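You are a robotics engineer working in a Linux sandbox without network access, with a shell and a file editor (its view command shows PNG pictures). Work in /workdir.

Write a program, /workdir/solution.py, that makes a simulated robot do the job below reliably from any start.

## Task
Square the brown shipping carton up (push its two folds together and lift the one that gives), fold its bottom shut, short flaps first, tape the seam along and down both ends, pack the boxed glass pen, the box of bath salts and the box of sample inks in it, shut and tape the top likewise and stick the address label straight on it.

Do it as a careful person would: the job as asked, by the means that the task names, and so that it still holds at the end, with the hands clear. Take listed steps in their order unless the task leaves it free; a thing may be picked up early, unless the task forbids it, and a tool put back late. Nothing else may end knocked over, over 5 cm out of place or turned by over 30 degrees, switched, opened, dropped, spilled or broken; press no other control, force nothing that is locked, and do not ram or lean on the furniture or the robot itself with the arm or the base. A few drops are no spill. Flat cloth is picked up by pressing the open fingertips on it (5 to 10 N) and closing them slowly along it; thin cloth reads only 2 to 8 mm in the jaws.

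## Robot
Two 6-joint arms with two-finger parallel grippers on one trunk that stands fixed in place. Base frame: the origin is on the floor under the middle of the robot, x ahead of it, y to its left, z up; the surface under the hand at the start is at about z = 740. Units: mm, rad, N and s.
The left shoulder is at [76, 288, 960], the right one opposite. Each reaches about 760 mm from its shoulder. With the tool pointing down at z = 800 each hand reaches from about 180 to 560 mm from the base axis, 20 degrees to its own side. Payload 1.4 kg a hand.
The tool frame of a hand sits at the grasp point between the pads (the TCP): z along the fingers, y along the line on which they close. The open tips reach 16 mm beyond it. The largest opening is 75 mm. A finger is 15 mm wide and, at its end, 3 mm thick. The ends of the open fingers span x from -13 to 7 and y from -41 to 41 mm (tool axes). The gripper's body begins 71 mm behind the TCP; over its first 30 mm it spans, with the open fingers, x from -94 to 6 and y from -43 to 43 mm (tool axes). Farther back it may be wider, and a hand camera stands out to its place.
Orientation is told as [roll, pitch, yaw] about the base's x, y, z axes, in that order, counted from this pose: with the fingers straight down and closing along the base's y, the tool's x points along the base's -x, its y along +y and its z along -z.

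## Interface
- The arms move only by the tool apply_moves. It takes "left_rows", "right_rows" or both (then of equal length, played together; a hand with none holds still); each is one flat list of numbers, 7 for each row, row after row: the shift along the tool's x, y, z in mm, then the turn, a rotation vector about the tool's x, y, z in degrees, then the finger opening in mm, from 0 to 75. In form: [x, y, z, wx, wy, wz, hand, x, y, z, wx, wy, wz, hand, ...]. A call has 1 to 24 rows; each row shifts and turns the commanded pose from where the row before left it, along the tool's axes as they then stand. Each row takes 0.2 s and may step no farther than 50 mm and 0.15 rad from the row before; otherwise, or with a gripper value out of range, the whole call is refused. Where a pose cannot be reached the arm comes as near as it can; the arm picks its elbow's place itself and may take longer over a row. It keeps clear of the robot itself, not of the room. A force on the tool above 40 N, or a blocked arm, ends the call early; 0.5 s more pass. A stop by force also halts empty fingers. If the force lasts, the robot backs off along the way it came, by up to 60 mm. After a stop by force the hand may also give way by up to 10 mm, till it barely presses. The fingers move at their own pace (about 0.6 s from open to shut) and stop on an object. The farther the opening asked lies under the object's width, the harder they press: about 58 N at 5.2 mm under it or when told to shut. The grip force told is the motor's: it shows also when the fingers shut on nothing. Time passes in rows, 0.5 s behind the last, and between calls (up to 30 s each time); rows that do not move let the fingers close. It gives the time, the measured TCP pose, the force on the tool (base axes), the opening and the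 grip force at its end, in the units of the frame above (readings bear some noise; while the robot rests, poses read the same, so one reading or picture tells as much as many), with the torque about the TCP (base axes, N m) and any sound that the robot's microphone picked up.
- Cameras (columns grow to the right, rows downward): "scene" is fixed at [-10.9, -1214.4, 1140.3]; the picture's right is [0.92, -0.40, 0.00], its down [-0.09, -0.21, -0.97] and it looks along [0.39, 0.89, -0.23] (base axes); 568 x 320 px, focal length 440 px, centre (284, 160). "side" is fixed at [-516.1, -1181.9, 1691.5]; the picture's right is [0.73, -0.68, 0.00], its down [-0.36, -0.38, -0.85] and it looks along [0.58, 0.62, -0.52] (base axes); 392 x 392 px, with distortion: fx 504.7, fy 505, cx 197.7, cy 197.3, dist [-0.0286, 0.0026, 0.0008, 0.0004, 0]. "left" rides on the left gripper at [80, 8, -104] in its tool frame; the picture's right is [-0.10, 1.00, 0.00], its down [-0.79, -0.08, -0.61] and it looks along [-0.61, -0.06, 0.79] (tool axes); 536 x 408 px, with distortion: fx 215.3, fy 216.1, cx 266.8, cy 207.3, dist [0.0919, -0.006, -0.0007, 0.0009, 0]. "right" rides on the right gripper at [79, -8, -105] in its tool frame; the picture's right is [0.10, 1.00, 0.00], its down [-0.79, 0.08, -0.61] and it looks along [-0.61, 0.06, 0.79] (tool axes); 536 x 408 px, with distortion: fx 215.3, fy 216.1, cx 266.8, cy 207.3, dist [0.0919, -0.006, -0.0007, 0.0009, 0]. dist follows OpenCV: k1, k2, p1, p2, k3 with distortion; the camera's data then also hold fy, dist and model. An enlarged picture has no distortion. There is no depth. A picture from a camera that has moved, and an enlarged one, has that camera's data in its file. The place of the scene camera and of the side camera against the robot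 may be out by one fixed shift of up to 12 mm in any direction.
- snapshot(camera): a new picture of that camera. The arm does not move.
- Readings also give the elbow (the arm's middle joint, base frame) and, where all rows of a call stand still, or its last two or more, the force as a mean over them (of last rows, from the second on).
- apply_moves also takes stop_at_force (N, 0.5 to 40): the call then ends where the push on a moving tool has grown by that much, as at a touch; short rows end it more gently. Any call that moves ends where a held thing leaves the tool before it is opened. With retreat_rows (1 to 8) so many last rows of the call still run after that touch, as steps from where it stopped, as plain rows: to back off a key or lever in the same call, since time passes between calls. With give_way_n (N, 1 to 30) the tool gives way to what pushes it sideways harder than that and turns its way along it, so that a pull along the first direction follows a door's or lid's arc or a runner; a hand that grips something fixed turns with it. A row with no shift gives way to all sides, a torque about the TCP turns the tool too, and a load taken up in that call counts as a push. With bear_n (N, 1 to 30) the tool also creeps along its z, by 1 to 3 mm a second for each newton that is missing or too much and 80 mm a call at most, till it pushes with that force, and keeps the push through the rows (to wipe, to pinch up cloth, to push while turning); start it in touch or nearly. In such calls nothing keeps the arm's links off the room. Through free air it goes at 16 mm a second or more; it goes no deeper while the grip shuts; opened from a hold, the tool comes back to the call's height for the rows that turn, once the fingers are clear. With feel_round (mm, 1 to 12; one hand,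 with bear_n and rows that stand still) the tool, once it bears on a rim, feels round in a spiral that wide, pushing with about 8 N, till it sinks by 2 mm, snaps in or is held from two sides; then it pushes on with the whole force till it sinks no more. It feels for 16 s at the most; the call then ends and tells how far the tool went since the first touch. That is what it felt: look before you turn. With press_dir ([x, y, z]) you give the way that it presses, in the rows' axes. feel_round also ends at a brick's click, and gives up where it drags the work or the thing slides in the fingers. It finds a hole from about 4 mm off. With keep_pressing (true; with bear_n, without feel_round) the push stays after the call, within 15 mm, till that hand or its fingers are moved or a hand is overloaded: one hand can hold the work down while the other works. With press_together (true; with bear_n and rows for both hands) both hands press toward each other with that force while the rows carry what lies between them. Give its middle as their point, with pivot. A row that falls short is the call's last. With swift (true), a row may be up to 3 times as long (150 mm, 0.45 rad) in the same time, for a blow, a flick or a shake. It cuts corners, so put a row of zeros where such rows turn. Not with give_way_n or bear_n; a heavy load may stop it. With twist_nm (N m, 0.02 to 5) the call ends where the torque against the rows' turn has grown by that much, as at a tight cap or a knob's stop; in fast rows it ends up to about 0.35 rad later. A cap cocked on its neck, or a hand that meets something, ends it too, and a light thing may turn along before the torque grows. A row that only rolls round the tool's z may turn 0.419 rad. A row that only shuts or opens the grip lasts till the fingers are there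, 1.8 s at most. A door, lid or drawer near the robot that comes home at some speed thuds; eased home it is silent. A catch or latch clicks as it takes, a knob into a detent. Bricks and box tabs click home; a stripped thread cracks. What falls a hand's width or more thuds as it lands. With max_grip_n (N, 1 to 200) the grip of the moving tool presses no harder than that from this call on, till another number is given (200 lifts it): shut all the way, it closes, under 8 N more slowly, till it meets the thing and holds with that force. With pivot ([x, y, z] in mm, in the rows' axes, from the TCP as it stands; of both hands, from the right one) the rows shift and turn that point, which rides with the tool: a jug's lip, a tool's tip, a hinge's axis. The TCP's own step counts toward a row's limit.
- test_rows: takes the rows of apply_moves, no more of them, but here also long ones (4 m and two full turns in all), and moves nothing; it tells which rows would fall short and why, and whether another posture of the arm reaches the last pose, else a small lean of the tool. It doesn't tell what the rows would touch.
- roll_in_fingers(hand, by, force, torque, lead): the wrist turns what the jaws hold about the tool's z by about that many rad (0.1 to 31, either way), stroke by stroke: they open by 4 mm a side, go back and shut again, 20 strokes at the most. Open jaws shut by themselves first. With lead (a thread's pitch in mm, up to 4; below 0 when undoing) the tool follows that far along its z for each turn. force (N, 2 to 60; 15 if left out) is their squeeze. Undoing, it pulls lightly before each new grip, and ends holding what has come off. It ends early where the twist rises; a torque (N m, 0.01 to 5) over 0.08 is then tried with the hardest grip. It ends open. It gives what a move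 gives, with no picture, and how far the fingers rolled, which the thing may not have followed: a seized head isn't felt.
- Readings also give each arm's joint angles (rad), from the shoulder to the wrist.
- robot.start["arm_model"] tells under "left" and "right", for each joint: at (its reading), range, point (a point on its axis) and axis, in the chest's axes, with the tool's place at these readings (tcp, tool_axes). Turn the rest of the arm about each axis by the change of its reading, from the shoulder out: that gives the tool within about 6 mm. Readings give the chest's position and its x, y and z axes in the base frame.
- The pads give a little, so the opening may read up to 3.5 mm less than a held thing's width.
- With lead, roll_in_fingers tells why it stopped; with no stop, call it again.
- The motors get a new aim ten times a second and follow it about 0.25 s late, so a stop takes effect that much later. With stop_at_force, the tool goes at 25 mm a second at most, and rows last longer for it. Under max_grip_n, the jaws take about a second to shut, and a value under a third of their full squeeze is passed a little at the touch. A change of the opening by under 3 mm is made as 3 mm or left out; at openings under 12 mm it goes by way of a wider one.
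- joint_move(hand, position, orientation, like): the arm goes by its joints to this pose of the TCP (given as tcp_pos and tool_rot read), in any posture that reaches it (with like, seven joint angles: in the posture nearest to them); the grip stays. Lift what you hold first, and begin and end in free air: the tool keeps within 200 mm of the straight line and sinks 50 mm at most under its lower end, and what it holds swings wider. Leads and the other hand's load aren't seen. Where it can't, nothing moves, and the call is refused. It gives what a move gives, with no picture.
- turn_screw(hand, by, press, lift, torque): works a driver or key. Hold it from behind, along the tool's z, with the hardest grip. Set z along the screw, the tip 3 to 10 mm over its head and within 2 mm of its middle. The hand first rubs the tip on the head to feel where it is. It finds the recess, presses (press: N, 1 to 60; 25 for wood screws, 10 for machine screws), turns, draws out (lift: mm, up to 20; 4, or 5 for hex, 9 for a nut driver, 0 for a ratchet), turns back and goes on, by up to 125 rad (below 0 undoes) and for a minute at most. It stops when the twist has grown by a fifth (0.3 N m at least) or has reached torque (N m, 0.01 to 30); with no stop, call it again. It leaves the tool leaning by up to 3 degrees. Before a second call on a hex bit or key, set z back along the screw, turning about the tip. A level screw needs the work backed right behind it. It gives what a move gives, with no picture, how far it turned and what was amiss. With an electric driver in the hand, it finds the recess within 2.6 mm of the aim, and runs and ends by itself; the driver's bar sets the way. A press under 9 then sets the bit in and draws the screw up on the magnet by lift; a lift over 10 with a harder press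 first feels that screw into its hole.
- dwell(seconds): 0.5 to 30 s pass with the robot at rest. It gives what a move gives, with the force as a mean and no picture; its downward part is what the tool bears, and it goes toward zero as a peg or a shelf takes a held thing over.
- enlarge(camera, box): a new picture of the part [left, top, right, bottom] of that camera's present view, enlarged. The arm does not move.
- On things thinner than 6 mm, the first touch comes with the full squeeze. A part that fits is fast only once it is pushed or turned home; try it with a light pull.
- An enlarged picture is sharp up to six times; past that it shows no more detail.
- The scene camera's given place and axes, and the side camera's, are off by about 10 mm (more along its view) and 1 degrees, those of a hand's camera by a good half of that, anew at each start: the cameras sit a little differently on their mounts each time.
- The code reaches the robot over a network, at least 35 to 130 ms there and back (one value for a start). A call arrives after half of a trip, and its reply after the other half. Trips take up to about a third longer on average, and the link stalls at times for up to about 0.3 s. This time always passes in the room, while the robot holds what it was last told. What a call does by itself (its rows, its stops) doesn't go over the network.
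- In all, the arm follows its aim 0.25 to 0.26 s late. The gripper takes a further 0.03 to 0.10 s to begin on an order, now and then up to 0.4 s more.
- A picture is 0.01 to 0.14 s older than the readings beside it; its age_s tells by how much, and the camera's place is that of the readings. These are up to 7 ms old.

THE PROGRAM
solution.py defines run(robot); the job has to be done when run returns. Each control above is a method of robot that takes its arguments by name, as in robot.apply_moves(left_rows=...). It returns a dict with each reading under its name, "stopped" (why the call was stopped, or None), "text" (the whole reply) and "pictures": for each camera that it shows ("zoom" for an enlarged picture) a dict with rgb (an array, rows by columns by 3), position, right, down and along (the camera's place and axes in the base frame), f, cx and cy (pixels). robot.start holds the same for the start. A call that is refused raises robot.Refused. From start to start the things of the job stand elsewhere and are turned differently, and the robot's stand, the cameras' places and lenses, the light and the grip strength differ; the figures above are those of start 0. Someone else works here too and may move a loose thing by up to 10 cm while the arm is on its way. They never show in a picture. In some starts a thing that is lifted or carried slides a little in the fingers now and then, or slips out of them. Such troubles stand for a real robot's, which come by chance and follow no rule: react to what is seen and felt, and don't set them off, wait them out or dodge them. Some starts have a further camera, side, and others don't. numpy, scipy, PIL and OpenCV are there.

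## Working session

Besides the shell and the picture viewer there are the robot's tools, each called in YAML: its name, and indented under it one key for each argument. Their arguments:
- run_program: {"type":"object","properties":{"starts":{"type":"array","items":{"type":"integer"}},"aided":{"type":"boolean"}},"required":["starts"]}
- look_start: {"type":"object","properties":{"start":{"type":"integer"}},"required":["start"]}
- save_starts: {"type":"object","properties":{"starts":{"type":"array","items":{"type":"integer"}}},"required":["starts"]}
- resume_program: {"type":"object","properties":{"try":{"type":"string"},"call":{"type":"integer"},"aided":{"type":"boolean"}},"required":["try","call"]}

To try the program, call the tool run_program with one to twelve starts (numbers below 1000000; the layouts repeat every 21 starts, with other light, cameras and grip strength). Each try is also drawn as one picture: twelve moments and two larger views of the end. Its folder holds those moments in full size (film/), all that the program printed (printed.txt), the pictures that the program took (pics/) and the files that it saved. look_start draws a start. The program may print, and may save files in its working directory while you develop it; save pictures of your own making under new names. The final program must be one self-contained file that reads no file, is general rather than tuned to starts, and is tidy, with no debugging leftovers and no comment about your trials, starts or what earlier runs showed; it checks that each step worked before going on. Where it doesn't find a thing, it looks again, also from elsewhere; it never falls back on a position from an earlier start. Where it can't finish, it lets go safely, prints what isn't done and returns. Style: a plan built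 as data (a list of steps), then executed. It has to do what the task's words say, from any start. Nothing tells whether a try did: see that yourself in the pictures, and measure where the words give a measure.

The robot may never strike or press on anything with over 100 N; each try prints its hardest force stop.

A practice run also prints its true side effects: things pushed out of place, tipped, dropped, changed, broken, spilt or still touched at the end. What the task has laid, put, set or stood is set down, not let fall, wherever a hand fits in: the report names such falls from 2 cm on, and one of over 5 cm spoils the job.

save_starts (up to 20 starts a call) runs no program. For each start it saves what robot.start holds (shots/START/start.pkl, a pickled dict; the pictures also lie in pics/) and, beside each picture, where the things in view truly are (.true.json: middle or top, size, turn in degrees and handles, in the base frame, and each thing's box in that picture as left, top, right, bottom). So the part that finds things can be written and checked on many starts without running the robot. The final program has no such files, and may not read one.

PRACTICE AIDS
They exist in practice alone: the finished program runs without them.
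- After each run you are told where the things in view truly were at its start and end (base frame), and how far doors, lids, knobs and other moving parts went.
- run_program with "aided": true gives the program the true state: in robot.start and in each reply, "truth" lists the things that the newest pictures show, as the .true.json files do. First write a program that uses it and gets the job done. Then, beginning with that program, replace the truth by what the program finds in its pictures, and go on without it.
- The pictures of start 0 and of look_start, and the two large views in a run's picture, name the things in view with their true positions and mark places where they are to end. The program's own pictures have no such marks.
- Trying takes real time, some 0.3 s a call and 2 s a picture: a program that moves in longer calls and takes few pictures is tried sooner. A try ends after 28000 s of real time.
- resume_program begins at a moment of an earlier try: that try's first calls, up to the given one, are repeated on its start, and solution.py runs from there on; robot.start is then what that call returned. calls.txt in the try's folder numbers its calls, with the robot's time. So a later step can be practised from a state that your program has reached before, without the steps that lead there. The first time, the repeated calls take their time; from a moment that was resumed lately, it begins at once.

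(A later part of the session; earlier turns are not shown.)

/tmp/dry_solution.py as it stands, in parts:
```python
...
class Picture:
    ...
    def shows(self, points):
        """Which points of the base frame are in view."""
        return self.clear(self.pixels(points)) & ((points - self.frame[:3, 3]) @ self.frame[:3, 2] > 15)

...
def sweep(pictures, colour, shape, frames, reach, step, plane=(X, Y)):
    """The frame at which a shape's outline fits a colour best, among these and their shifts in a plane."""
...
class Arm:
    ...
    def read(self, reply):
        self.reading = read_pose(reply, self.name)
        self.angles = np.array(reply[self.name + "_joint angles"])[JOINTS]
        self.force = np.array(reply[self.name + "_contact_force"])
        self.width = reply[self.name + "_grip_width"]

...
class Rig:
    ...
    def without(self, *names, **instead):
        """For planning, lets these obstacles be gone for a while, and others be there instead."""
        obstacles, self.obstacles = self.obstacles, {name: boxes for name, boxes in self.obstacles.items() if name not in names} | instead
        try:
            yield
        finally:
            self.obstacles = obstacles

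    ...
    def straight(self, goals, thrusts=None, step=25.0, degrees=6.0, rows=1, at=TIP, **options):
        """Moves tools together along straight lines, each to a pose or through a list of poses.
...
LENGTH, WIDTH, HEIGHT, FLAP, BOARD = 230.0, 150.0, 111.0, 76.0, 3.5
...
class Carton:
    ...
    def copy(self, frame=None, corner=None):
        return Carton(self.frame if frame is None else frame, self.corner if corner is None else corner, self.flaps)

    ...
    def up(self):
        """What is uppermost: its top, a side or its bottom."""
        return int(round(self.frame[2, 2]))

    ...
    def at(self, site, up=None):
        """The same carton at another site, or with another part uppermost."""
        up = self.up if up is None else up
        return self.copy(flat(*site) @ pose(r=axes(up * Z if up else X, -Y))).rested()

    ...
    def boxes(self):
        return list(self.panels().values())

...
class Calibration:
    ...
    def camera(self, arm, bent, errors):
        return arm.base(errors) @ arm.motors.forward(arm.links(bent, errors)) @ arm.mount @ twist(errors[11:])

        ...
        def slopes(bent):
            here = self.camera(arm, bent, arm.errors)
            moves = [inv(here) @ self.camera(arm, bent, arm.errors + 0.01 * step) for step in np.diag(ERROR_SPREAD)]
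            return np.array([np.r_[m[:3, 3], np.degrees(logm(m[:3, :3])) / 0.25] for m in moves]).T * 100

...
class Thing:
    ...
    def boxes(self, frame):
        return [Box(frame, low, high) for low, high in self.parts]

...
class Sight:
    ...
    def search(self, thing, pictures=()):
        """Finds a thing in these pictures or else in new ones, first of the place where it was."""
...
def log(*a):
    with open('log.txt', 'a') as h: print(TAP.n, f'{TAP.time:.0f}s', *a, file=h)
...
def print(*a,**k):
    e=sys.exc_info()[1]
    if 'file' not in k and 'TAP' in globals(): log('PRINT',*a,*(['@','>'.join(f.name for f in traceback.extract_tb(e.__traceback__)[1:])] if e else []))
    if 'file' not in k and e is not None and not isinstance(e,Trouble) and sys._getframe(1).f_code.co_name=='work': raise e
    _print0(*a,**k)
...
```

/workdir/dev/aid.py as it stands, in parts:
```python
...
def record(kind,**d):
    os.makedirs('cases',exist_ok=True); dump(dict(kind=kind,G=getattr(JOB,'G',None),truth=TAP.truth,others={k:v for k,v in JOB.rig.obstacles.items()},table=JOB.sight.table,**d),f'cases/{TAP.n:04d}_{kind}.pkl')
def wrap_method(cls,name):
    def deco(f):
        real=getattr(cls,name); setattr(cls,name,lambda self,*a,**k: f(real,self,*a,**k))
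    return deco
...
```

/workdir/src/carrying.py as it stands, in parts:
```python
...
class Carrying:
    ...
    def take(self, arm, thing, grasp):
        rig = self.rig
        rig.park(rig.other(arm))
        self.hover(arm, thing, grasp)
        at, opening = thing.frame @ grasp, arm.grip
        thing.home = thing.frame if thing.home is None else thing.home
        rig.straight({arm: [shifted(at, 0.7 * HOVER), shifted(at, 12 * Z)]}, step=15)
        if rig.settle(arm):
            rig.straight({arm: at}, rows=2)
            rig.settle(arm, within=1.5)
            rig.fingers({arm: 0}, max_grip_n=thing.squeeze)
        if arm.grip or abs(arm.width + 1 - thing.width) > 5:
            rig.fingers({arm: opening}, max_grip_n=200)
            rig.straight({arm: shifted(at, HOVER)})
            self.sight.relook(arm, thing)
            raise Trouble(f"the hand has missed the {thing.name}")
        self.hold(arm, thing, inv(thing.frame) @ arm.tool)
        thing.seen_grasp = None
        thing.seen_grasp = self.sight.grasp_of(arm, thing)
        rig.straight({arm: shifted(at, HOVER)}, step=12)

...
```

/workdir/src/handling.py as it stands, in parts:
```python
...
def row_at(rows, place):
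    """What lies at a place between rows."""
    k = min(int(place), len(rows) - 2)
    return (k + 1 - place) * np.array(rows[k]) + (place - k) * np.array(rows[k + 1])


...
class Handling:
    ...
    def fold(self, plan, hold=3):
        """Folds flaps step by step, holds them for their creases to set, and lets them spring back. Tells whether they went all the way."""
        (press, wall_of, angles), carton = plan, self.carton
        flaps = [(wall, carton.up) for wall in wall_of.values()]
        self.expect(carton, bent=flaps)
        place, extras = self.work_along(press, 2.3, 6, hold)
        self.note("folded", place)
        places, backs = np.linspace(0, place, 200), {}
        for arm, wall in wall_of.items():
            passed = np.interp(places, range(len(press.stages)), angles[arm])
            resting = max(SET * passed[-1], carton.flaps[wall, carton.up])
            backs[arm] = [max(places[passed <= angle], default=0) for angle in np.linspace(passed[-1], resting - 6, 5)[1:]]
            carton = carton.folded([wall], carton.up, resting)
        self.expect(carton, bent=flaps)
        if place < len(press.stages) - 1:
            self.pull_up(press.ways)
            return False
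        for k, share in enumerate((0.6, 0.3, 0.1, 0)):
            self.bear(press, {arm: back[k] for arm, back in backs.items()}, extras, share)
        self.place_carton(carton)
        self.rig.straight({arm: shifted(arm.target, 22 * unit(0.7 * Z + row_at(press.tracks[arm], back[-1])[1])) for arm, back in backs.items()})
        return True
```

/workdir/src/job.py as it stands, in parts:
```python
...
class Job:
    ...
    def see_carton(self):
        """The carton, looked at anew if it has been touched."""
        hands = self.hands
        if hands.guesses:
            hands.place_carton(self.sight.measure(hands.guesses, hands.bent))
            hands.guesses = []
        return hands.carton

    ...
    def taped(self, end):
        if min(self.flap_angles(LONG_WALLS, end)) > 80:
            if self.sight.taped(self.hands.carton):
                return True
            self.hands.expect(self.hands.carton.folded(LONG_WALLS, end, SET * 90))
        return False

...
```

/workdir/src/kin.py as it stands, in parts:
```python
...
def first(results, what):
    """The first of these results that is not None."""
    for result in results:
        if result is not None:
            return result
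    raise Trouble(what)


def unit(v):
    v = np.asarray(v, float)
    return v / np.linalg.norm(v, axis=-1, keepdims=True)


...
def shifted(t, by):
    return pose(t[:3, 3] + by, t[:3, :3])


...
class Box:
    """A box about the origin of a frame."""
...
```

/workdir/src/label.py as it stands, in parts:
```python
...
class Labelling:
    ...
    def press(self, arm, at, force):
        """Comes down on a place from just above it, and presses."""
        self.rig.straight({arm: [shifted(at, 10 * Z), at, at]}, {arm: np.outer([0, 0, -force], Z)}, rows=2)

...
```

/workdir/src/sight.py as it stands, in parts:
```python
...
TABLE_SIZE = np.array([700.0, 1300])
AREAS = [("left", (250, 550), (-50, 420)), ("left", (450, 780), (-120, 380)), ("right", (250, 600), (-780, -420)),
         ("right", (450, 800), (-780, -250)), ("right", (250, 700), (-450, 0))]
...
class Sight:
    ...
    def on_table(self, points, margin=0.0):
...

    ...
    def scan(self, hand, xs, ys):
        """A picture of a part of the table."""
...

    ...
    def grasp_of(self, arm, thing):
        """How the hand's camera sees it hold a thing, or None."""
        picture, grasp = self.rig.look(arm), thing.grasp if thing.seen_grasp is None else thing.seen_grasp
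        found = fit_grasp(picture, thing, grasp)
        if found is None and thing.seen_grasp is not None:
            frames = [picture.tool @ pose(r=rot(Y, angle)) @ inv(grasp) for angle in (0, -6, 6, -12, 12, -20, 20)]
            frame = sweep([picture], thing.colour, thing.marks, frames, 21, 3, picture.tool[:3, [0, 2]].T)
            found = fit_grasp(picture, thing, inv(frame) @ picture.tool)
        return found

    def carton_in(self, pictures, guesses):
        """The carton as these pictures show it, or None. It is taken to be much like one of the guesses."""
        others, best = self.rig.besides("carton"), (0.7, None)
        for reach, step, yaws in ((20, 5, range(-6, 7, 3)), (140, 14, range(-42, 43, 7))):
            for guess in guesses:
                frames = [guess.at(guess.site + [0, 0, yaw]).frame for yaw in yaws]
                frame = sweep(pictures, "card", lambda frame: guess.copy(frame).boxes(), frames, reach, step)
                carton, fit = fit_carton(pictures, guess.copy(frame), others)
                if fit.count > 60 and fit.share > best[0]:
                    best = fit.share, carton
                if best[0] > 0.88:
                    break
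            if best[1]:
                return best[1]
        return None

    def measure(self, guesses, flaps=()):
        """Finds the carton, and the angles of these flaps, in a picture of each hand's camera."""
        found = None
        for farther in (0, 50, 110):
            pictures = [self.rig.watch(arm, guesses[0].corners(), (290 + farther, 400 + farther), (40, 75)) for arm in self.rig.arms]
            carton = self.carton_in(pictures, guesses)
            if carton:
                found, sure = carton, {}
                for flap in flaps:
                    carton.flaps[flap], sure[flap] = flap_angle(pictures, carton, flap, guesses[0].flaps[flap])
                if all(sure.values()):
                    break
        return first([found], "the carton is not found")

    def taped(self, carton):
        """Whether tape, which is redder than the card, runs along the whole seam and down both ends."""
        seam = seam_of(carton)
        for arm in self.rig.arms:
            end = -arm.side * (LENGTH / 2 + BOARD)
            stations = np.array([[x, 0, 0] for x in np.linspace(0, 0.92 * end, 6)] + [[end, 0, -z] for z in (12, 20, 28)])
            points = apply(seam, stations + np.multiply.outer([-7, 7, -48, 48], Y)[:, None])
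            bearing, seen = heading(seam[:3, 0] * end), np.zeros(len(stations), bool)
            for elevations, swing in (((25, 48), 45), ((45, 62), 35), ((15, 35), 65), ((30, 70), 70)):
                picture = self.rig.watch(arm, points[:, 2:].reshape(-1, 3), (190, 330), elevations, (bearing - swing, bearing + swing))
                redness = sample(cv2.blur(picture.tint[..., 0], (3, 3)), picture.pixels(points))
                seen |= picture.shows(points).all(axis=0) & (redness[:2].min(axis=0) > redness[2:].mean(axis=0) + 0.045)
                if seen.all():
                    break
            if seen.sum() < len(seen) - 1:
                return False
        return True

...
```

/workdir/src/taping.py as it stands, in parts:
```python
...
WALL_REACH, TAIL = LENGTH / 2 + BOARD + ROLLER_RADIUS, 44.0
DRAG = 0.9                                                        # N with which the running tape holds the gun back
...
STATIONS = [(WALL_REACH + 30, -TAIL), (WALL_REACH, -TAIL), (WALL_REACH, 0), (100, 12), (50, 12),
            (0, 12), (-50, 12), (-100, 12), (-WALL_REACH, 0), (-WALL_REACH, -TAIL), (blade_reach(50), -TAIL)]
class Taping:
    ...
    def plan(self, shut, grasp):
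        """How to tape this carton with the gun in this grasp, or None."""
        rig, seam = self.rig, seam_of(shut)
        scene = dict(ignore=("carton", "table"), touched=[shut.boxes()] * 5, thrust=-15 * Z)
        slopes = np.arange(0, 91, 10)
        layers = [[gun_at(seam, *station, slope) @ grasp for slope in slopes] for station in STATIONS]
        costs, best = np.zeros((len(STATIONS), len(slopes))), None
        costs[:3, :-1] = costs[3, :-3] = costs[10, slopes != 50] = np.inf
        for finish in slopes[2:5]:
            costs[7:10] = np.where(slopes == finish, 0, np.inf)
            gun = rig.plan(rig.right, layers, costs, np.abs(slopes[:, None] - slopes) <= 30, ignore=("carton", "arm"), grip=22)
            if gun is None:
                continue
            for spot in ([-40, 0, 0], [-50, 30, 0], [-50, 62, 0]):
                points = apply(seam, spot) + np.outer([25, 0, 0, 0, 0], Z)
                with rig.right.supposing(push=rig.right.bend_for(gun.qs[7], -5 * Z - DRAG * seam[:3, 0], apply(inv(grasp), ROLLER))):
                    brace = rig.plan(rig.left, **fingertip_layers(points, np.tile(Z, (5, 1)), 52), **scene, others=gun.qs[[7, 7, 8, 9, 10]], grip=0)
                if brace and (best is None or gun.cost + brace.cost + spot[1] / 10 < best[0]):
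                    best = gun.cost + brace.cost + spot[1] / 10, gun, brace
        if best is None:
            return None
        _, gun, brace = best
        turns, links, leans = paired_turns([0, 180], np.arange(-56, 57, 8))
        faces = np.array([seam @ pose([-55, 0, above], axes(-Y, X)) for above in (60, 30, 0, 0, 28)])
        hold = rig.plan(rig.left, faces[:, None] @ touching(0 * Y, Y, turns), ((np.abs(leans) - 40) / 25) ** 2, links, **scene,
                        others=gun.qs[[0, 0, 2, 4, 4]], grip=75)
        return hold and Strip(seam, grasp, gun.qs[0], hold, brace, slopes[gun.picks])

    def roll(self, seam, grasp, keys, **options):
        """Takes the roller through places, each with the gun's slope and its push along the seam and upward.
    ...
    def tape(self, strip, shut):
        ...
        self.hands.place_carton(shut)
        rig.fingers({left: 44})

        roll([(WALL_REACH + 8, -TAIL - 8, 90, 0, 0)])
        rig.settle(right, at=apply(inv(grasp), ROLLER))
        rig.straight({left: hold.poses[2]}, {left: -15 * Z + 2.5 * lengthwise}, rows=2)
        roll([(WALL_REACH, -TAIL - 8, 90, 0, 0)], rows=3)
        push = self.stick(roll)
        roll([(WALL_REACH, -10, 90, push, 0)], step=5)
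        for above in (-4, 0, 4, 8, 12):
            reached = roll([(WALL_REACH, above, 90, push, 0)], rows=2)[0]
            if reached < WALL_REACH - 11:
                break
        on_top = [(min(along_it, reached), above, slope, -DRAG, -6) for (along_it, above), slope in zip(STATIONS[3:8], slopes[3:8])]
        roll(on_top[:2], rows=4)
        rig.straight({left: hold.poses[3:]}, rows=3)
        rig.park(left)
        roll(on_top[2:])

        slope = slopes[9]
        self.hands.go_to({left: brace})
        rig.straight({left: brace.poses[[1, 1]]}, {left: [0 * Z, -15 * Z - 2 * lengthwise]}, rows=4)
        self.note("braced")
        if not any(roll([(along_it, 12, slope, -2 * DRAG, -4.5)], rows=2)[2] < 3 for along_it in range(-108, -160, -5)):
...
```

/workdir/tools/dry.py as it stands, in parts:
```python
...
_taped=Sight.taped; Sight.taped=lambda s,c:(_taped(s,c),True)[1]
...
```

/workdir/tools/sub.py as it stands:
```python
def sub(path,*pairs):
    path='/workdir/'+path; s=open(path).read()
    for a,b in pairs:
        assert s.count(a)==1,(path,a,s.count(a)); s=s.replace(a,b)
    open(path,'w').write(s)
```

View /tmp/m.png

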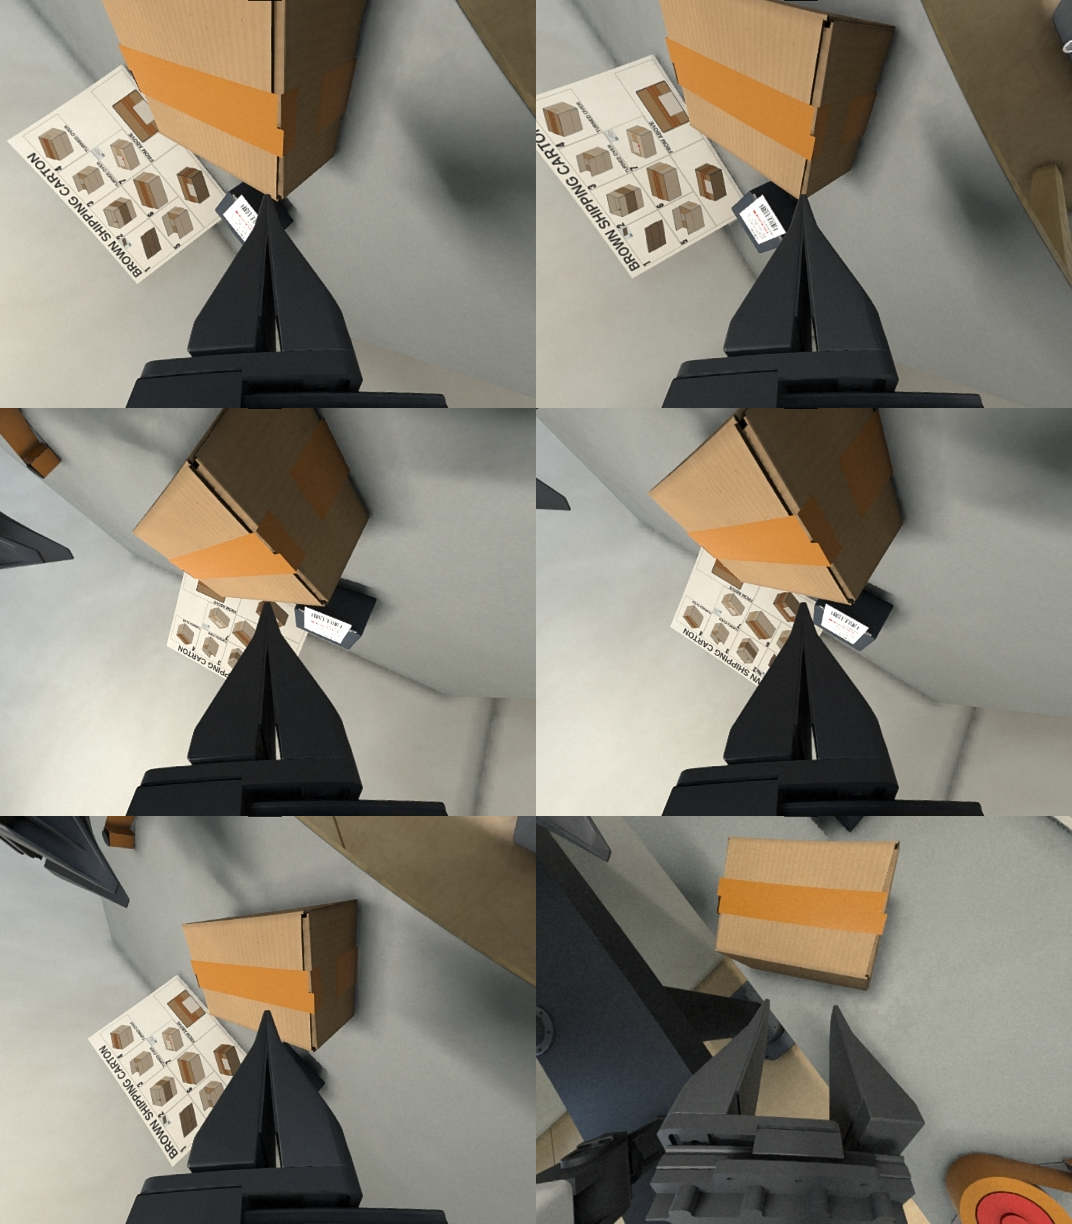

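```bash
cd /workdir && sed -n '/STEP 19/,/STEP 20/p' runs/087_start28/log.txt | grep -v "grasp\|relook\|seen\|true" | cut -c1-150 | sed -n 10,26p;  sed -n '/^90[0-9] \|^91[0-9] /p' runs/087_start28/trace.txt | cut -c1-230 | sed 's/straight><lambda>>_//'; sed -n '/^ *6[0-9] \|^70 /p' runs/087_start28/trace.txt | cut -c1-200
```

```text
895 1423s   . roller [130.5, -4.0, 90.0, -5.0, 0.0] [121.3, 3.8, 5.5] l[ 0.5  5.2 -3.3] r[-1.8  6.   9.1] | [440.3, -172.9, 37.1] up1.00 c87.4 [90,90,
896 1424s   . roller [130.5, 0.0, 90.0, -5.0, 0.0] [83.4, 1.1, 12.7] l[ 0.5  5.2 -3.3] r[-14.1  24.9   7.7] | [440.3, -172.9, 37.1] up1.00 c87.4 [90,9
897 1427s   >>  ['heard: rip, rip']
897 1427s   . roller [50.0, 12.0, 70.0, -0.9, -6.0] [44.3, 0.2, 10.3] l[ 0.5  5.2 -3.3] r[-1.5  2.7 -1.3] | [440.3, -172.9, 37.1] up1.00 c87.4 [90,90,
901 1437s   >>  ['heard: rip, rip, rip, rip']
901 1437s   . roller [-100.0, 12.0, 40.0, -0.9, -6.0] [-108.1, 6.2, 11.1] l[-0.2  1.  -0.5] r[-0.5  4.7  3. ] | [440.3, -173.0, 37.0] up1.00 c87.4 [90
906 1444s   . arrived l[-1.2 -1.2  1. ] r[-0.9  5.3  2.7] | [440.3, -172.9, 37.1] up1.00 c87.4 [90,90,90,90] [90,90,90,90]
907 1446s   . braced l[-3.5  1.9 -3.4] r[-0.9  5.4  2.6] | [440.3, -172.9, 37.1] up1.00 c87.4 [90,90,90,90] [90,90,90,90]
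908 1447s   . roller [-108.0, 12.0, 40.0, -1.8, -4.5] [-131.5, 4.4, -3.2] l[-2.9  2.6 -3.3] r[-6.5 11.2 -6.6] | [440.3, -173.0, 37.1] up1.00 c87.4 [90
909 1449s   . roller [-130.5, -8.0, 40.0, 1.0, 0.0] [-133.2, 2.8, -9.1] l[-2.9  2.6 -3.3] r[ 5.8 -5.3  7.1] | [440.3, -173.0, 37.1] up1.00 c87.4 [90,9
910 1451s   >>  ['heard: rip']
910 1451s   . roller [-130.5, -18.0, 40.0, 5.0, 0.0] [-127.8, -1.0, -20.2] l[-3.1  2.4 -3.1] r[ 6.  -8.1  3.3] | [440.3, -173.0, 37.1] up1.00 c87.4 [9
911 1453s   . roller [-130.5, -48.0, 40.0, 5.0, 0.0] [-128.0, -3.2, -51.4] l[-3.1  2.4 -3.1] r[ 4.4 -8.   1.3] | [440.3, -173.0, 37.1] up1.00 c87.4 [9
912 1454s   >>  ['heard: snap']
912 1454s   . roller [-130.5, -48.0, 46.0, 3.0, 0.0] [-130.9, 0.5, -50.1] l[-3.6  2.3 -3.3] r[ 4.4 -4.7  2.1] | [440.3, -173.0, 37.1] up1.00 c87.4 [90
913 1455s   . roller [-138.5, -48.0, 46.0, 0.0, 0.0] [-150.7, 3.4, -50.2] l[-3.6  2.3 -3.3] r[0.4 0.8 5.4] | [440.3, -173.0, 37.1] up1.00 c87.4 [90,90
941 1491s   taped False
900 1432s +1.6 align><lambda>>_ 
901 1437s +9.1  | r [ 337   16 1003] e[-0.5  4.7  3. ] 2.2d L0.0 F[ 1 -5  1] w22 
902 1439s +2.5 fingers><lambda>>_ | l [293 273 996] e[-0.7  1.2 -0.6] 0.5d L0.0 F[1 0 1] w0 
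903 1442s +5.1 travel><lambda>>_ | l [458 -95 879] e[-4.  -0.1 -3.3] 0.7d L0.0 F[-3  4  0] w0 
904 1443s +1.6 settle><lambda>>_ | l [464 -95 883] e[ 1.8 -0.1  1. ] 0.2d L0.7 F[-10   5  -2] w0 
905 1443s +1.4 settle><lambda>>_ | l [464 -95 883] e[ 1.9 -0.   0.4] 0.5d L0.3 F[11 -7  2] w0 
906 1444s +1.4 settle><lambda>>_ | l [461 -96 883] e[-1.2 -1.2  1. ] 0.2d L0.3 F[-9  7 -2] w0 
907 1446s +3.9  | l [459 -93 854] e[-3.5  1.9 -3.4] 1.1d L0.1 F[ 2 -2 17] w0 
908 1447s +2.2  | r [326  29 994] e[-6.5 11.2 -6.6] 4.9d L0.0 F[ 0 -1 -3] w22 
909 1449s +2.9  | r [325  30 987] e[ 5.8 -5.3  7.1] 4.9d L0.0 F[-1 -2 -2] w22 
910 1451s +4.7  | r [325  28 973] e[ 6.  -8.1  3.3] 3.9d L0.0 F[-2  2 -1] w22 
911 1453s +3.3  | r [324  28 942] e[ 4.4 -8.   1.3] 3.7d L0.0 F[-2  1  0] w22 
912 1454s +2.0  | r [333  20 953] e[ 4.4 -4.7  2.1] 3.9d L0.0 F[ 0  4 -9] w22 
913 1455s +2.1  | r [324  31 956] e[0.4 0.8 5.4] 5.9d L0.0 F[-1 -5 -4] w22 
914 1457s +2.5  | l [460 -96 881] e[-2.6 -1.4 -1.6] 0.9d L0.1 F[-1  0 -2] w0 
915 1460s +3.3 travel><lambda>>_ | l [294 272 996] e[ 0.5  0.2 -0.8] 0.3d L0.0 F[ 3 -1  3] w0 
916 1460s +0.9 align><lambda>>_ 
917 1462s +1.4  | r [ 313   45 1029] e[ 4.9 -5.7  7.9] 6.0d L0.0 F[ 1 -3 -8] w22 
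918 1467s +7.3 travel><lambda>>_ | r [ 579 -532  884] e[243.4 171.7  78.7] 75.8d L0.0 F[-13   6  -7] w22 
919 1470s +3.9 travel><lambda>>_ | r [ 375 -695  771] e[ 39.3   8.3 -34.1] 5.1d L0.0 F[ 0  0 -5] w22 
60 0s +0.6 look><lambda>>_ | l [644 108 815] e[ 1.7 -1.1  2.2] 0.4d L0.8 F[ 0  0 -1] w75 
61 149s +0.8 straight><lambda>>_ | l [642 108 769] e[ 0.8  0.1 -1.7] 0.3d L0.1 F[-6  1  2] w75 
62 150s +0.7 straight><lambda>>_ | l [639 108 755] e[-1.9 -0.5 -3.7] 0.3d L0.1 F[6 0 0] w75 
63 151s +0.5 settle><lambda>>_ | l [639 109 754] e[-2.3  0.9 -4.9] 0.8d L0.4 F[-11   2   2] w75 
64 151s +0.5 settle><lambda>>_ | l [640 107 756] e[-0.8 -0.7 -2.6] 0.3d L0.3 F[ 2  0 -1] w75 
65 152s +0.4 settle><lambda>>_ | l [641 107 760] e[ 0.  -0.9  0.5] 0.1d L0.6 F[ 4 -1 -2] w75 
66 154s +1.9 fingers><lambda>>_ | l [641 108 763] e[ 0.5 -0.4  4.4] 0.4d L0.6 F[4 0 0] w57 
67 156s +1.1 fingers><lambda>>_ | l [641 108 763] e[ 0.5 -0.4  4.4] 0.4d L0.6 F[ 4 -1  0] w57 
68 157s +1.0 fingers><lambda>>_ | l [641 108 763] e[ 0.5 -0.4  4.4] 0.4d L0.6 F[ 2  0 -2] w75 
69 158s +0.8 straight><lambda>>_ | l [640 109 819] e[-1.1  0.8 -0. ] 0.4d L0.1 F[ 0  0 -2] w75 
70 0s +0.5 look><lambda>>_ | l [640 109 819] e[-1.1  0.8 -0. ] 0.4d L0.1 F[ 0  0 -2] w75 
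```

```bash
cd /workdir && cat > tools/finish.py <<'EOF'
import glob,re,sys
for f in sorted(sum((glob.glob('/workdir/runs/'+a+'/log.txt') for a in sys.argv[1:]),[])):
    row=[]; name=f.split('/')[-2]; heard=''
    tr={int(l.split()[0]):l for l in open(f.replace('log.txt','trace.txt')) if l.split() and l.split()[0].isdigit()}
    for l in open(f):
        if '>>' in l: heard+=''.join(w[0].upper() for w in re.findall('rip|snap',l)); continue
        m=re.search(r'roller \[(.*?)\] \[(.*?)\].*\| \[(.*?)\] up(.)',l)
        if m:
            k=[float(x) for x in m[1].split(',')]; g=[float(x) for x in m[2].split(',')]
            if k[0]==138.5:
                if row: print(name,' '.join(row))
                row=['B' if m[4]=='-' else 'T']
            if k[0]<-129 and k[3]>=3:
                d=re.findall(r'\] ([\d.]+)d',tr.get(int(l.split()[0]),''))
                row.append(f"{k[1]:.0f}@{k[2]:.0f}:({g[0]:.0f},{g[2]:.0f}) {d[-1] if d else ''}d {heard} |")
            heard=''
        elif row and ' taped ' in l: row.append(l.split()[-1])
        elif row and ' grasp tape' in l and len(row)>2 and 'slip' not in row[-1] and row[-1] not in('True','False'): row.append('slip'+l.split()[-1])
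    if row: print(name,' '.join(row))
EOF
python3 tools/finish.py '08[5-7]_*'
```

```text
085_start17 B False
085_start17 B -16@40:(-119,-7) 2.9d  | -16@40:(-118,-5) 3.2d R | -48@40:(-118,-38) 3.2d R | -48@46:(-120,-39) 2.3d  | -48@52:(-120,-38) 2.7d  | -48@58:(-122,-36) 2.7d  | slip0 True
085_start17 T -16@40:(-130,-12) 1.9d R | -48@40:(-130,-43) 1.4d R | -48@46:(-131,-42) 1.5d  | -48@52:(-133,-41) 1.4d S | slip0 True
085_start18 B False
085_start19 B -16@40:(-97,10) 7.8d  | -16@40:(-86,10) 10.2d S | -16@40:(-76,10) 13.2d  | slip1 False
085_start19 B -16@40:(-125,5) 3.5d R | -48@40:(-122,7) 8.5d  | -48@46:(-124,7) 8.9d  | -48@52:(-123,7) 9.5d  | -48@58:(-123,7) 9.8d  | slip2 True
085_start21 B -16@30:(-138,-14) 2.6d R | -48@30:(-138,-47) 2.3d R | -48@46:(-139,-43) 2.2d  | -48@52:(-141,-41) 2.0d S | slip1 True
085_start21 T -16@40:(-134,-11) 2.2d R | -48@40:(-133,-44) 1.9d R | -48@46:(-135,-43) 1.9d  | -48@52:(-137,-40) 2.0d S | slip1 True
085_start35 B -16@40:(-96,11) 8.0d  | -16@40:(-86,11) 10.6d S | -16@40:(-76,12) 13.1d  | slip1 False
085_start35 B -16@40:(-97,12) 8.1d  | -16@40:(-86,12) 10.5d S | -16@40:(-76,12) 13.2d  | slip2 False
085_start35 B -16@40:(-98,11) 8.0d  | -16@40:(-87,10) 10.4d  | -16@40:(-78,11) 13.0d S | slip0 False
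085_start36 B -16@40:(-94,9) 8.3d R | -48@40:(-83,8) 11.8d  | -48@46:(-84,8) 10.9d R | -48@52:(-88,8) 10.4d  | -48@58:(-91,10) 11.2d  | slip0 True
085_start36 T -16@40:(-129,-12) 1.7d R | -48@40:(-129,-43) 2.0d R | -48@46:(-130,-41) 2.0d  | -48@52:(-131,-41) 1.9d S | slip3 True
086_start24 B -22@40:(-129,-14) 2.7d R | -48@40:(-130,-40) 2.4d R | -48@46:(-132,-42) 1.9d  | -48@52:(-133,-40) 1.8d S | slip1 True
086_start24 T -16@40:(-129,-6) 2.8d R | -48@40:(-129,-41) 2.4d R | -48@46:(-130,-41) 2.2d  | -48@52:(-132,-40) 1.9d S | slip1 True
086_start25 B -22@40:(-128,-17) 2.1d R | -48@40:(-128,-43) 2.1d R | -48@46:(-129,-42) 1.7d  | -48@52:(-131,-42) 1.8d S | slip2 True
086_start25 T -16@40:(-132,-13) 1.9d R | -48@40:(-132,-45) 2.1d R | -48@46:(-134,-43) 1.9d  | -48@52:(-135,-41) 1.9d S | slip3 True
086_start38 B -16@40:(-132,-11) 2.0d  | -16@40:(-130,-11) 1.7d  | -16@40:(-120,-9) 2.4d  | slip1 False
086_start38 B -16@40:(-138,-10) 2.8d R | -48@40:(-138,-42) 2.5d R | -48@46:(-140,-43) 2.8d  | -48@52:(-142,-42) 2.9d S | slip0 True
086_start38 T -22@40:(-131,-15) 2.8d R | -48@40:(-131,-42) 2.6d R | -48@46:(-132,-40) 2.4d  | -48@52:(-134,-39) 2.2d S | slip0 True
086_start39 B -16@30:(-132,-15) 1.9d R | -48@30:(-132,-46) 2.0d R | -48@46:(-132,-44) 2.1d  | -48@52:(-134,-44) 1.6d S | slip1 True
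086_start39 T -22@40:(-128,-17) 2.2d R | -48@40:(-129,-43) 1.6d RR | -48@46:(-130,-41) 1.5d  | -48@52:(-131,-40) 1.6d S | slip2 True
086_start40 B -22@40:(-132,-16) 2.2d R | -48@40:(-132,-43) 2.2d R | -48@46:(-134,-42) 2.0d  | -48@52:(-136,-41) 1.9d S | slip0 True
086_start40 T -16@40:(-132,-12) 2.1d R | -48@40:(-132,-44) 1.9d R | -48@46:(-134,-44) 2.1d  | -48@52:(-136,-42) 1.7d S | slip3 True
086_start56 B -22@40:(-129,-15) 1.8d R | -48@40:(-130,-42) 2.0d R | -48@46:(-131,-43) 1.1d  | -48@52:(-133,-42) 1.2d S | slip1 True
086_start56 T -16@40:(-130,-13) 1.7d R | -48@40:(-130,-44) 1.5d R | -48@46:(-132,-44) 1.6d  | -48@52:(-133,-42) 1.0d S | slip0 True
087_start26 B -18@40:(-130,-13) 2.3d R | -48@40:(-130,-44) 2.2d R | -48@46:(-132,-44) 1.6d  | -48@52:(-133,-42) 2.0d S | slip1 True
087_start26 T -24@40:(-126,-17) 2.2d R | -48@40:(-126,-42) 1.9d R | -48@46:(-127,-41) 1.9d  | -48@52:(-127,-40) 1.8d S | slip3 True
087_start27 B -24@40:(-129,-17) 2.0d R | -48@40:(-128,-43) 2.0d R | -48@46:(-129,-42) 1.1d R | -48@52:(-130,-41) 1.1d S | slip2 True
087_start27 T -24@40:(-126,-20) 2.5d R | -48@40:(-126,-45) 2.3d R | -48@46:(-127,-44) 1.6d  | -48@52:(-129,-41) 1.6d S | slip1 True
087_start28 B -24@40:(-127,-19) 2.5d R | -48@40:(-128,-42) 2.5d R | -48@46:(-129,-44) 1.6d  | -48@52:(-131,-43) 1.7d S | slip0 True
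087_start28 T -18@40:(-128,-20) 3.9d R | -48@40:(-128,-51) 3.7d  | -48@46:(-131,-50) 3.9d S | slip3 False
087_start28 T -24@40:(-127,-19) 1.4d R | -48@40:(-127,-43) 1.6d R | -48@46:(-129,-42) 1.4d  | -48@52:(-131,-42) 0.9d S | slip0 True
087_start30 B
087_start30 B -30@40:(-126,-18) 2.8d R | -48@40:(-126,-36) 2.9d  | -48@46:(-128,-39) 2.0d  | -48@52:(-129,-38) 2.0d S | slip6 True
087_start30 T -24@40:(-128,-17) 2.5d R | -48@40:(-128,-42) 2.6d R | -48@46:(-130,-42) 1.7d  | -48@52:(-130,-40) 1.6d S | slip5 True
087_start31 B -24@40:(-130,-18) 2.0d R | -48@40:(-130,-41) 2.0d R | -48@46:(-131,-40) 1.7d S | slip6 True
087_start31 T -24@40:(-127,-16) 2.2d R | -48@40:(-127,-42) 2.1d R | -48@46:(-128,-41) 1.8d  | -48@52:(-129,-40) 1.6d S | True
087_start33 B -18@30:(-135,-14) 3.2d R | -48@30:(-135,-45) 3.0d R | -48@46:(-136,-42) 2.3d S | slip1 True
087_start33 T -24@40:(-126,-18) 2.1d R | -48@40:(-126,-42) 1.9d R | -48@46:(-128,-41) 1.6d  | -48@52:(-128,-40) 1.3d S | slip0 True
```

```bash
cd /workdir && grep -h -B3 " taped True" runs/08[5-7]_*/log.txt | grep "relook\|taped" | awk '{ if ($3=="relook") a=$1; else printf "%d ", $1-a }'; echo; python3 - <<'EOF'
exec(open('/workdir/tools/sub.py').read())
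sub('src/taping.py',
('''        roll([(WALL_REACH, -10, 90, push, 0)], step=5)
        for above in (-4, 0, 4, 8, 12):
            reached = roll([(WALL_REACH, above, 90, push, 0)], rows=2)[0]
            if reached < WALL_REACH - 11:
                break
        on_top = [(min(along_it, reached), above, slope, -DRAG, -6) for (along_it, above), slope in zip(STATIONS[3:8], slopes[3:8])]
        roll(on_top[:2], rows=4)
''','''        wall = roll([(WALL_REACH, -14, 90, push, 0)], step=5)[0]
        climbed = (roll([(WALL_REACH, above, 90, push, 0)], rows=2) for above in range(-4, 21, 4))
        reached = first((along_it for along_it, _, above in climbed if along_it < wall - 7 and above > 4), "the roller does not come up on to the carton")
        on_top = [(min(along_it, reached), above, slope, -DRAG, -6) for (along_it, above), slope in zip(STATIONS[3:8], slopes[3:8])]
        roll(on_top[:2], rows=4)
'''),
('''        slopes = np.arange(0, 91, 10)
''','''        slopes = np.array([0, 10, 20, 30, 36, 50, 60, 70, 80, 90])
'''),
('np.abs(slopes[:, None] - slopes) <= 30','np.abs(slopes[:, None] - slopes) < 35'))
sub('src/carrying.py',
('if arm.grip or abs(arm.width + 1 - thing.width) > 5:','if arm.grip or not -5 < arm.width + 1 - thing.width < 5 + 25 * abs(at[2, 1]):'))
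sub('src/handling.py',
('''        self.rig.straight({arm: shifted(arm.target, 22 * unit(0.7 * Z + row_at(press.tracks[arm], back[-1])[1])) for arm, back in backs.items()})
''','''        self.rig.straight({arm: shifted(arm.target, 22 * unit(0.7 * Z + row_at(press.tracks[arm], back[-1])[1])) for arm, back in backs.items()})
        with suppress(Trouble):
            self.rig.straight({arm: shifted(arm.target, 20 * Z) for arm in backs})
'''))
sub('src/sight.py',
('''    def measure(self, guesses, flaps=()):
        """Finds the carton, and the angles of these flaps, in a picture of each hand's camera."""
''','''    def measure(self, guesses, flaps=()):
        """The carton, with the angles of these flaps, as a picture of each hand's camera shows it near the first guess; or None."""
'''),
('''        return first([found], "the carton is not found")
''','''        return found

    def strays(self, guesses):
        """Searches one part of the table after another for a carton like the guesses, and gives the sites at which one shows."""
        for hand, xs, ys in AREAS:
            with self.rig.without(carton=[Box(self.table, [0, 0, 0], [*TABLE_SIZE, HEIGHT + FLAP])]):
                pictures = [self.scan(hand, xs, ys)]
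            frames = [guesses[0].at([np.mean(xs), np.mean(ys), yaw]).frame for yaw in range(-90, 90, 10)]
            site = guesses[0].copy(sweep(pictures, "card", lambda frame: guesses[0].copy(frame).boxes(), frames, 300, 20)).site
            carton = self.carton_in(pictures, [guess.at(site) for guess in guesses])
            if carton and self.on_table(carton.frame[:3, 3]):
                self.rig.obstacles["carton"] = carton.boxes()
                yield carton.site

    def find_carton(self, guesses, flaps):
        """Finds the carton where it is expected, or else anywhere on the table."""
        elsewhere = (self.measure([guess.at(site) for guess in guesses], flaps) for site in self.strays(guesses))
        return self.measure(guesses, flaps) or first(elsewhere, "the carton is not found")
'''),
('''    def taped(self, carton):
        """Whether tape, which is redder than the card, runs along the whole seam and down both ends."""''',
'''    def taped(self, carton, lenient):
        """Whether tape, which is redder than the card, runs along the whole seam and down both ends."""'''),
('if seen.sum() < len(seen) - 1:','if seen.sum() < len(seen) - lenient:'))
sub('src/job.py',
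('self.sight.measure(hands.guesses, hands.bent)','self.sight.find_carton(hands.guesses, hands.bent)'),
('self.sight.taped(self.hands.carton)','self.sight.taped(self.hands.carton, lenient=self.attempt > 1)'))
EOF
grep -n "def first" -A8 src/kin.py; grep -n "measure\|taped" dev/aid.py tools/dry.py; cat tools/dr.sh
```

```text
10 8 19 10 8 15 11 11 13 13 12 12 8 13 8 8 8 12 9 12 8 12 8 10 8 11 10 14 14 15 8 
27:def first(results, what):
28-    """The first of these results that is not None."""
29-    for result in results:
30-        if result is not None:
31-            return result
32-    raise Trouble(what)
33-
34-
35-def unit(v):
dev/aid.py:30:@wrap_method(Sight,'measure')
dev/aid.py:68:@wrap_method(Sight,'taped')
dev/aid.py:70:    n=len(LOOKS); r=real(self,carton); record('taped',looks=LOOKS[n:],carton=carton,found=r); log('  taped',r); return r
tools/dry.py:46:def _measure(self,guesses,flaps=()):
tools/dry.py:49:Sight.measure=_measure; Sight.relook=lambda s,a,t:True; Sight.grasp_of=lambda s,a,t:None; Sight.inside=lambda *a:True
tools/dry.py:50:_taped=Sight.taped; Sight.taped=lambda s,c:(_taped(s,c),True)[1]
#!/bin/bash
# dr.sh N... : dry runs of the current sources, P at a time, short report
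cd /workdir
OUT=/tmp/dry_solution.py ./build.sh dev/aid.py
printf "%s\n" "$@" | xargs -P ${P:-2} -I{} sh -c 'timeout 900 python3 tools/dry.py {} why > /tmp/dry_{}.txt 2>&1'
for n in "$@"; do echo "[$n] $(grep -o "sites .*" /tmp/dry/$n/log.txt | tr -d ' ')"; uniq /tmp/dry_$n.txt | tail -${T:-5} | cut -c1-170; done
```

```bash
cd /workdir && sed -n 24,72p dev/aid.py; sed -n 40,56p tools/dry.py; ls runs/087_start28/cases | head -40 | tr '\n' ' '
```

```text
def record(kind,**d):
    os.makedirs('cases',exist_ok=True); dump(dict(kind=kind,G=getattr(JOB,'G',None),truth=TAP.truth,others={k:v for k,v in JOB.rig.obstacles.items()},table=JOB.sight.table,**d),f'cases/{TAP.n:04d}_{kind}.pkl')
def wrap_method(cls,name):
    def deco(f):
        real=getattr(cls,name); setattr(cls,name,lambda self,*a,**k: f(real,self,*a,**k))
    return deco
@wrap_method(Sight,'measure')
def _(real,self,guesses,flaps=()):
    n=len(LOOKS); t0=time.process_time()
    try: c=real(self,guesses,flaps)
    except Trouble: c=None
    t=truth_carton(G=JOB.G) if aided() else None
    record('carton',looks=LOOKS[n:],guesses=guesses,flaps=flaps,found=c,true=t)
    log('  seen',c and brief(c),f'cpu{time.process_time()-t0:.0f}')
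    if t is not None:
        ok=c is not None and c.up==t.up and np.abs(c.site-t.site).max()<8 and abs(c.corner-t.corner)<4 and max(abs(c.flaps[k]-t.flaps[k]) for k in t.flaps)<8
        log('  true',brief(t),'' if ok else 'BAD')
        if c is None and AID and t.misfit<3: log('  AID'); c=t.at(t.site) if abs(t.frame[2,2]-t.up)<.02 else t
    if c is None: raise Trouble('the carton is not found')
    return c
def _against_truth(self,thing,what):
    f=tframe(thing,thing.frame) if aided() else None
    if f is None: return log('  '+what,thing.name,thing.frame[:2,3],round(heading(thing.frame[:,0])))
    d=inv(f)@thing.frame; bad=np.linalg.norm(d[:2,3])>9 or abs(heading(d[:,0]))>6
    log('  '+what,thing.name,thing.frame[:2,3],round(heading(thing.frame[:,0])),'err',d[:3,3],round(heading(d[:,0]),1),'tilt',TAP.truth[TK[thing.name]]['tilt'],'BAD'*int(bad))
@wrap_method(Sight,'search')
def _(real,self,thing,pictures=()):
    n=len(LOOKS); before=thing.frame
    try: real(self,thing,pictures)
    except Trouble:
        log('  search FAILED',thing.name)
        if not (aided() and AID): raise
        f=tframe(thing); self.place(thing,thing.lying(*f[:2,3],heading(f[:,0])))
    record('search',looks=[p.n for p in pictures]+LOOKS[n:],name=thing.name,before=before,found=thing.frame); _against_truth(self,thing,'search')
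@wrap_method(Sight,'relook')
def _(real,self,arm,thing):
    n=len(LOOKS); before=thing.frame; r=real(self,arm,thing)
    record('relook',looks=LOOKS[n:n+1],name=thing.name,before=before,found=thing.frame); _against_truth(self,thing,f'relook {int(r)}'); return r
@wrap_method(Sight,'grasp_of')
def _(real,self,arm,thing):
    n=len(LOOKS); g=real(self,arm,thing); old=thing.grasp if thing.seen_grasp is None else thing.seen_grasp; record('grasp',looks=LOOKS[n:],name=thing.name,before=old,found=g)
    t=TAP.truth.get(TK[thing.name]) if aided() else None; d=None if g is None else inv(g)@old
    log('  grasp0' if thing.seen_grasp is None else '  grasp',thing.name,*(['unseen'] if g is None else [d[:3,3],np.degrees(logm(d[:3,:3]))]),'w',arm.width,*(['true-old',apply(JOB.G,t['centre'])-(arm.tool@inv(thing.grasp))[:3,3],t['tilt']] if t else []))
    return g
@wrap_method(Sight,'taped')
def _(real,self,carton):
    n=len(LOOKS); r=real(self,carton); record('taped',looks=LOOKS[n:],carton=carton,found=r); log('  taped',r); return r
@wrap_method(Sight,'inside')
def _(real,self,arm,thing,carton):
    job=_rig_of(robot,name)
    for a in job.rig.arms: a.calibrate(a.errors)
    return job
@wrap_method(Taping,'roll')
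def _(real,self,*a,**k): r=real(self,*a,**k); return r-[0,0,15*(r[0]<-125)]
RNG=np.random.default_rng(N)
def _measure(self,guesses,flaps=()):
    for arm in self.rig.arms: self.rig.watch(arm,guesses[0].corners(),(290,400),(40,75))
    c=guesses[0]; c=c.copy(corner=90) if c.flaps['front',BOTTOM]>80 else c; c=c.at(c.site+RNG.normal(0,[4,4,1.5])); log('  seen',brief(c)); return c
Sight.measure=_measure; Sight.relook=lambda s,a,t:True; Sight.grasp_of=lambda s,a,t:None; Sight.inside=lambda *a:True
_taped=Sight.taped; Sight.taped=lambda s,c:(_taped(s,c),True)[1]
found_near=lambda th,ps,f,r:f
record=lambda *a,**k:None
if len(sys.argv)>2: WHY[0]=True
DRY=True; t0=time.time(); d=Dry(N); run(d); print(N,'dry: robot s',round(d.t),'cpu s',round(time.time()-t0)); pickle.dump((SWEPT,JOB.sites),open('swept.pkl','wb'))
0052_search.pkl 0060_relook.pkl 0070_relook.pkl 0081_relook.pkl 0093_relook.pkl 0104_relook.pkl 0114_grasp.pkl 0124_relook.pkl 0128_relook.pkl 0135_grasp.pkl 0138_grasp.pkl 0143_relook.pkl 0147_relook.pkl 0155_grasp.pkl 0158_grasp.pkl 0164_relook.pkl 0172_relook.pkl 0178_grasp.pkl 0188_relook.pkl 0193_carton.pkl 0207_carton.pkl 0211_carton.pkl 0225_carton.pkl 0244_carton.pkl 0261_carton.pkl 0276_carton.pkl 0291_carton.pkl 0337_carton.pkl 0355_carton.pkl 0407_carton.pkl 0419_carton.pkl 0426_relook.pkl 0436_grasp.pkl 0438_grasp.pkl 0441_grasp.pkl 0483_grasp.pkl 0490_relook.pkl 0494_carton.pkl 0500_taped.pkl 0519_carton.pkl 
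```

```bash
cd /workdir && python3 - <<'EOF'
exec(open('/workdir/tools/sub.py').read())
sub('dev/aid.py',("@wrap_method(Sight,'measure')","@wrap_method(Sight,'find_carton')"),
("def _(real,self,carton):\n    n=len(LOOKS); r=real(self,carton); record('taped'","def _(real,self,carton,lenient):\n    n=len(LOOKS); r=real(self,carton,lenient); record('taped'"))
sub('tools/dry.py',("Sight.taped=lambda s,c:(_taped(s,c),True)[1]","Sight.taped=lambda s,c,lenient:(_taped(s,c,lenient),True)[1]"),
("return r-[0,0,15*(r[0]<-125)]","return r-[12*(r[2]>2 and r[0]>125),0,15*(r[0]<-125)]"))
EOF
cat tools/lib.py | head -40; cat tools/looks.py
```

```text
import pickle,sys,glob,json,os
for _f in open('/workdir/src/ORDER').read().split(): exec(compile(open('/workdir/src/'+_f).read(),_f,'exec'))
exec(open('/workdir/dev/harness.py').read())
class FakeRobot:
    class Refused(Exception): pass
    def __init__(s,n): s.start=pickle.load(open(f'/workdir/shots/{n}/start.pkl','rb'))
def truth_of(n):
    return {SHORT(t['name']):t for f in glob.glob(f'/workdir/shots/{n}/pics/*.true.json') for t in json.load(open(f))['things']}
def carton_of(t):
    if 'c' in t: return flat(*t['c']['centre'][:2],t['c']['yaw'])
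    w=t.get('c_back_wall') or t['c_right_wall']; yaw=heading(-np.array(w['axis']))-90
    T=flat(*w['pivot'][:2],yaw); return T@pose([-265 if 'c_back_wall' in t else -115,0,0])
_J=Job; exec(open('/workdir/exp/common.py').read()); Job=_J
def job_of(pat):
    job=load(sorted(glob.glob('/workdir/runs/'+pat))[-1])['job']; job.note=None; job.rig.squeeze=job.rig.wariness=0.0
    for a in job.rig.arms: a.calibrate(a.errors); vars(a).setdefault('thickness',0.)
    return job
def joints_of(run):
    out={}
    with open(f'/workdir/runs/{run}/joints.pkl','rb') as h:
        while True:
            try: r=pickle.load(h)
            except EOFError: return out
            out.setdefault(r[1],{})[r[0]]=dict(zip('tag goal q way lead push weight rows angles sent'.split(),r[2:]))
def state_at(J,name,n): return J[name][max(k for k in J[name] if k<=n)]
# looks.py RUN n1 n2 ... : sheet of saved looks -> /tmp/m.png
import sys
exec(open('/workdir/tools/lib.py').read())
d=glob.glob('/workdir/runs/'+sys.argv[1])[0]; ns=[int(a) for a in sys.argv[2:]]
sheet([load(f'{d}/looks/{n:04d}.pkl').rgb.astype(np.uint8) for n in ns],min(len(ns),int(os.environ.get('C',2))))
```

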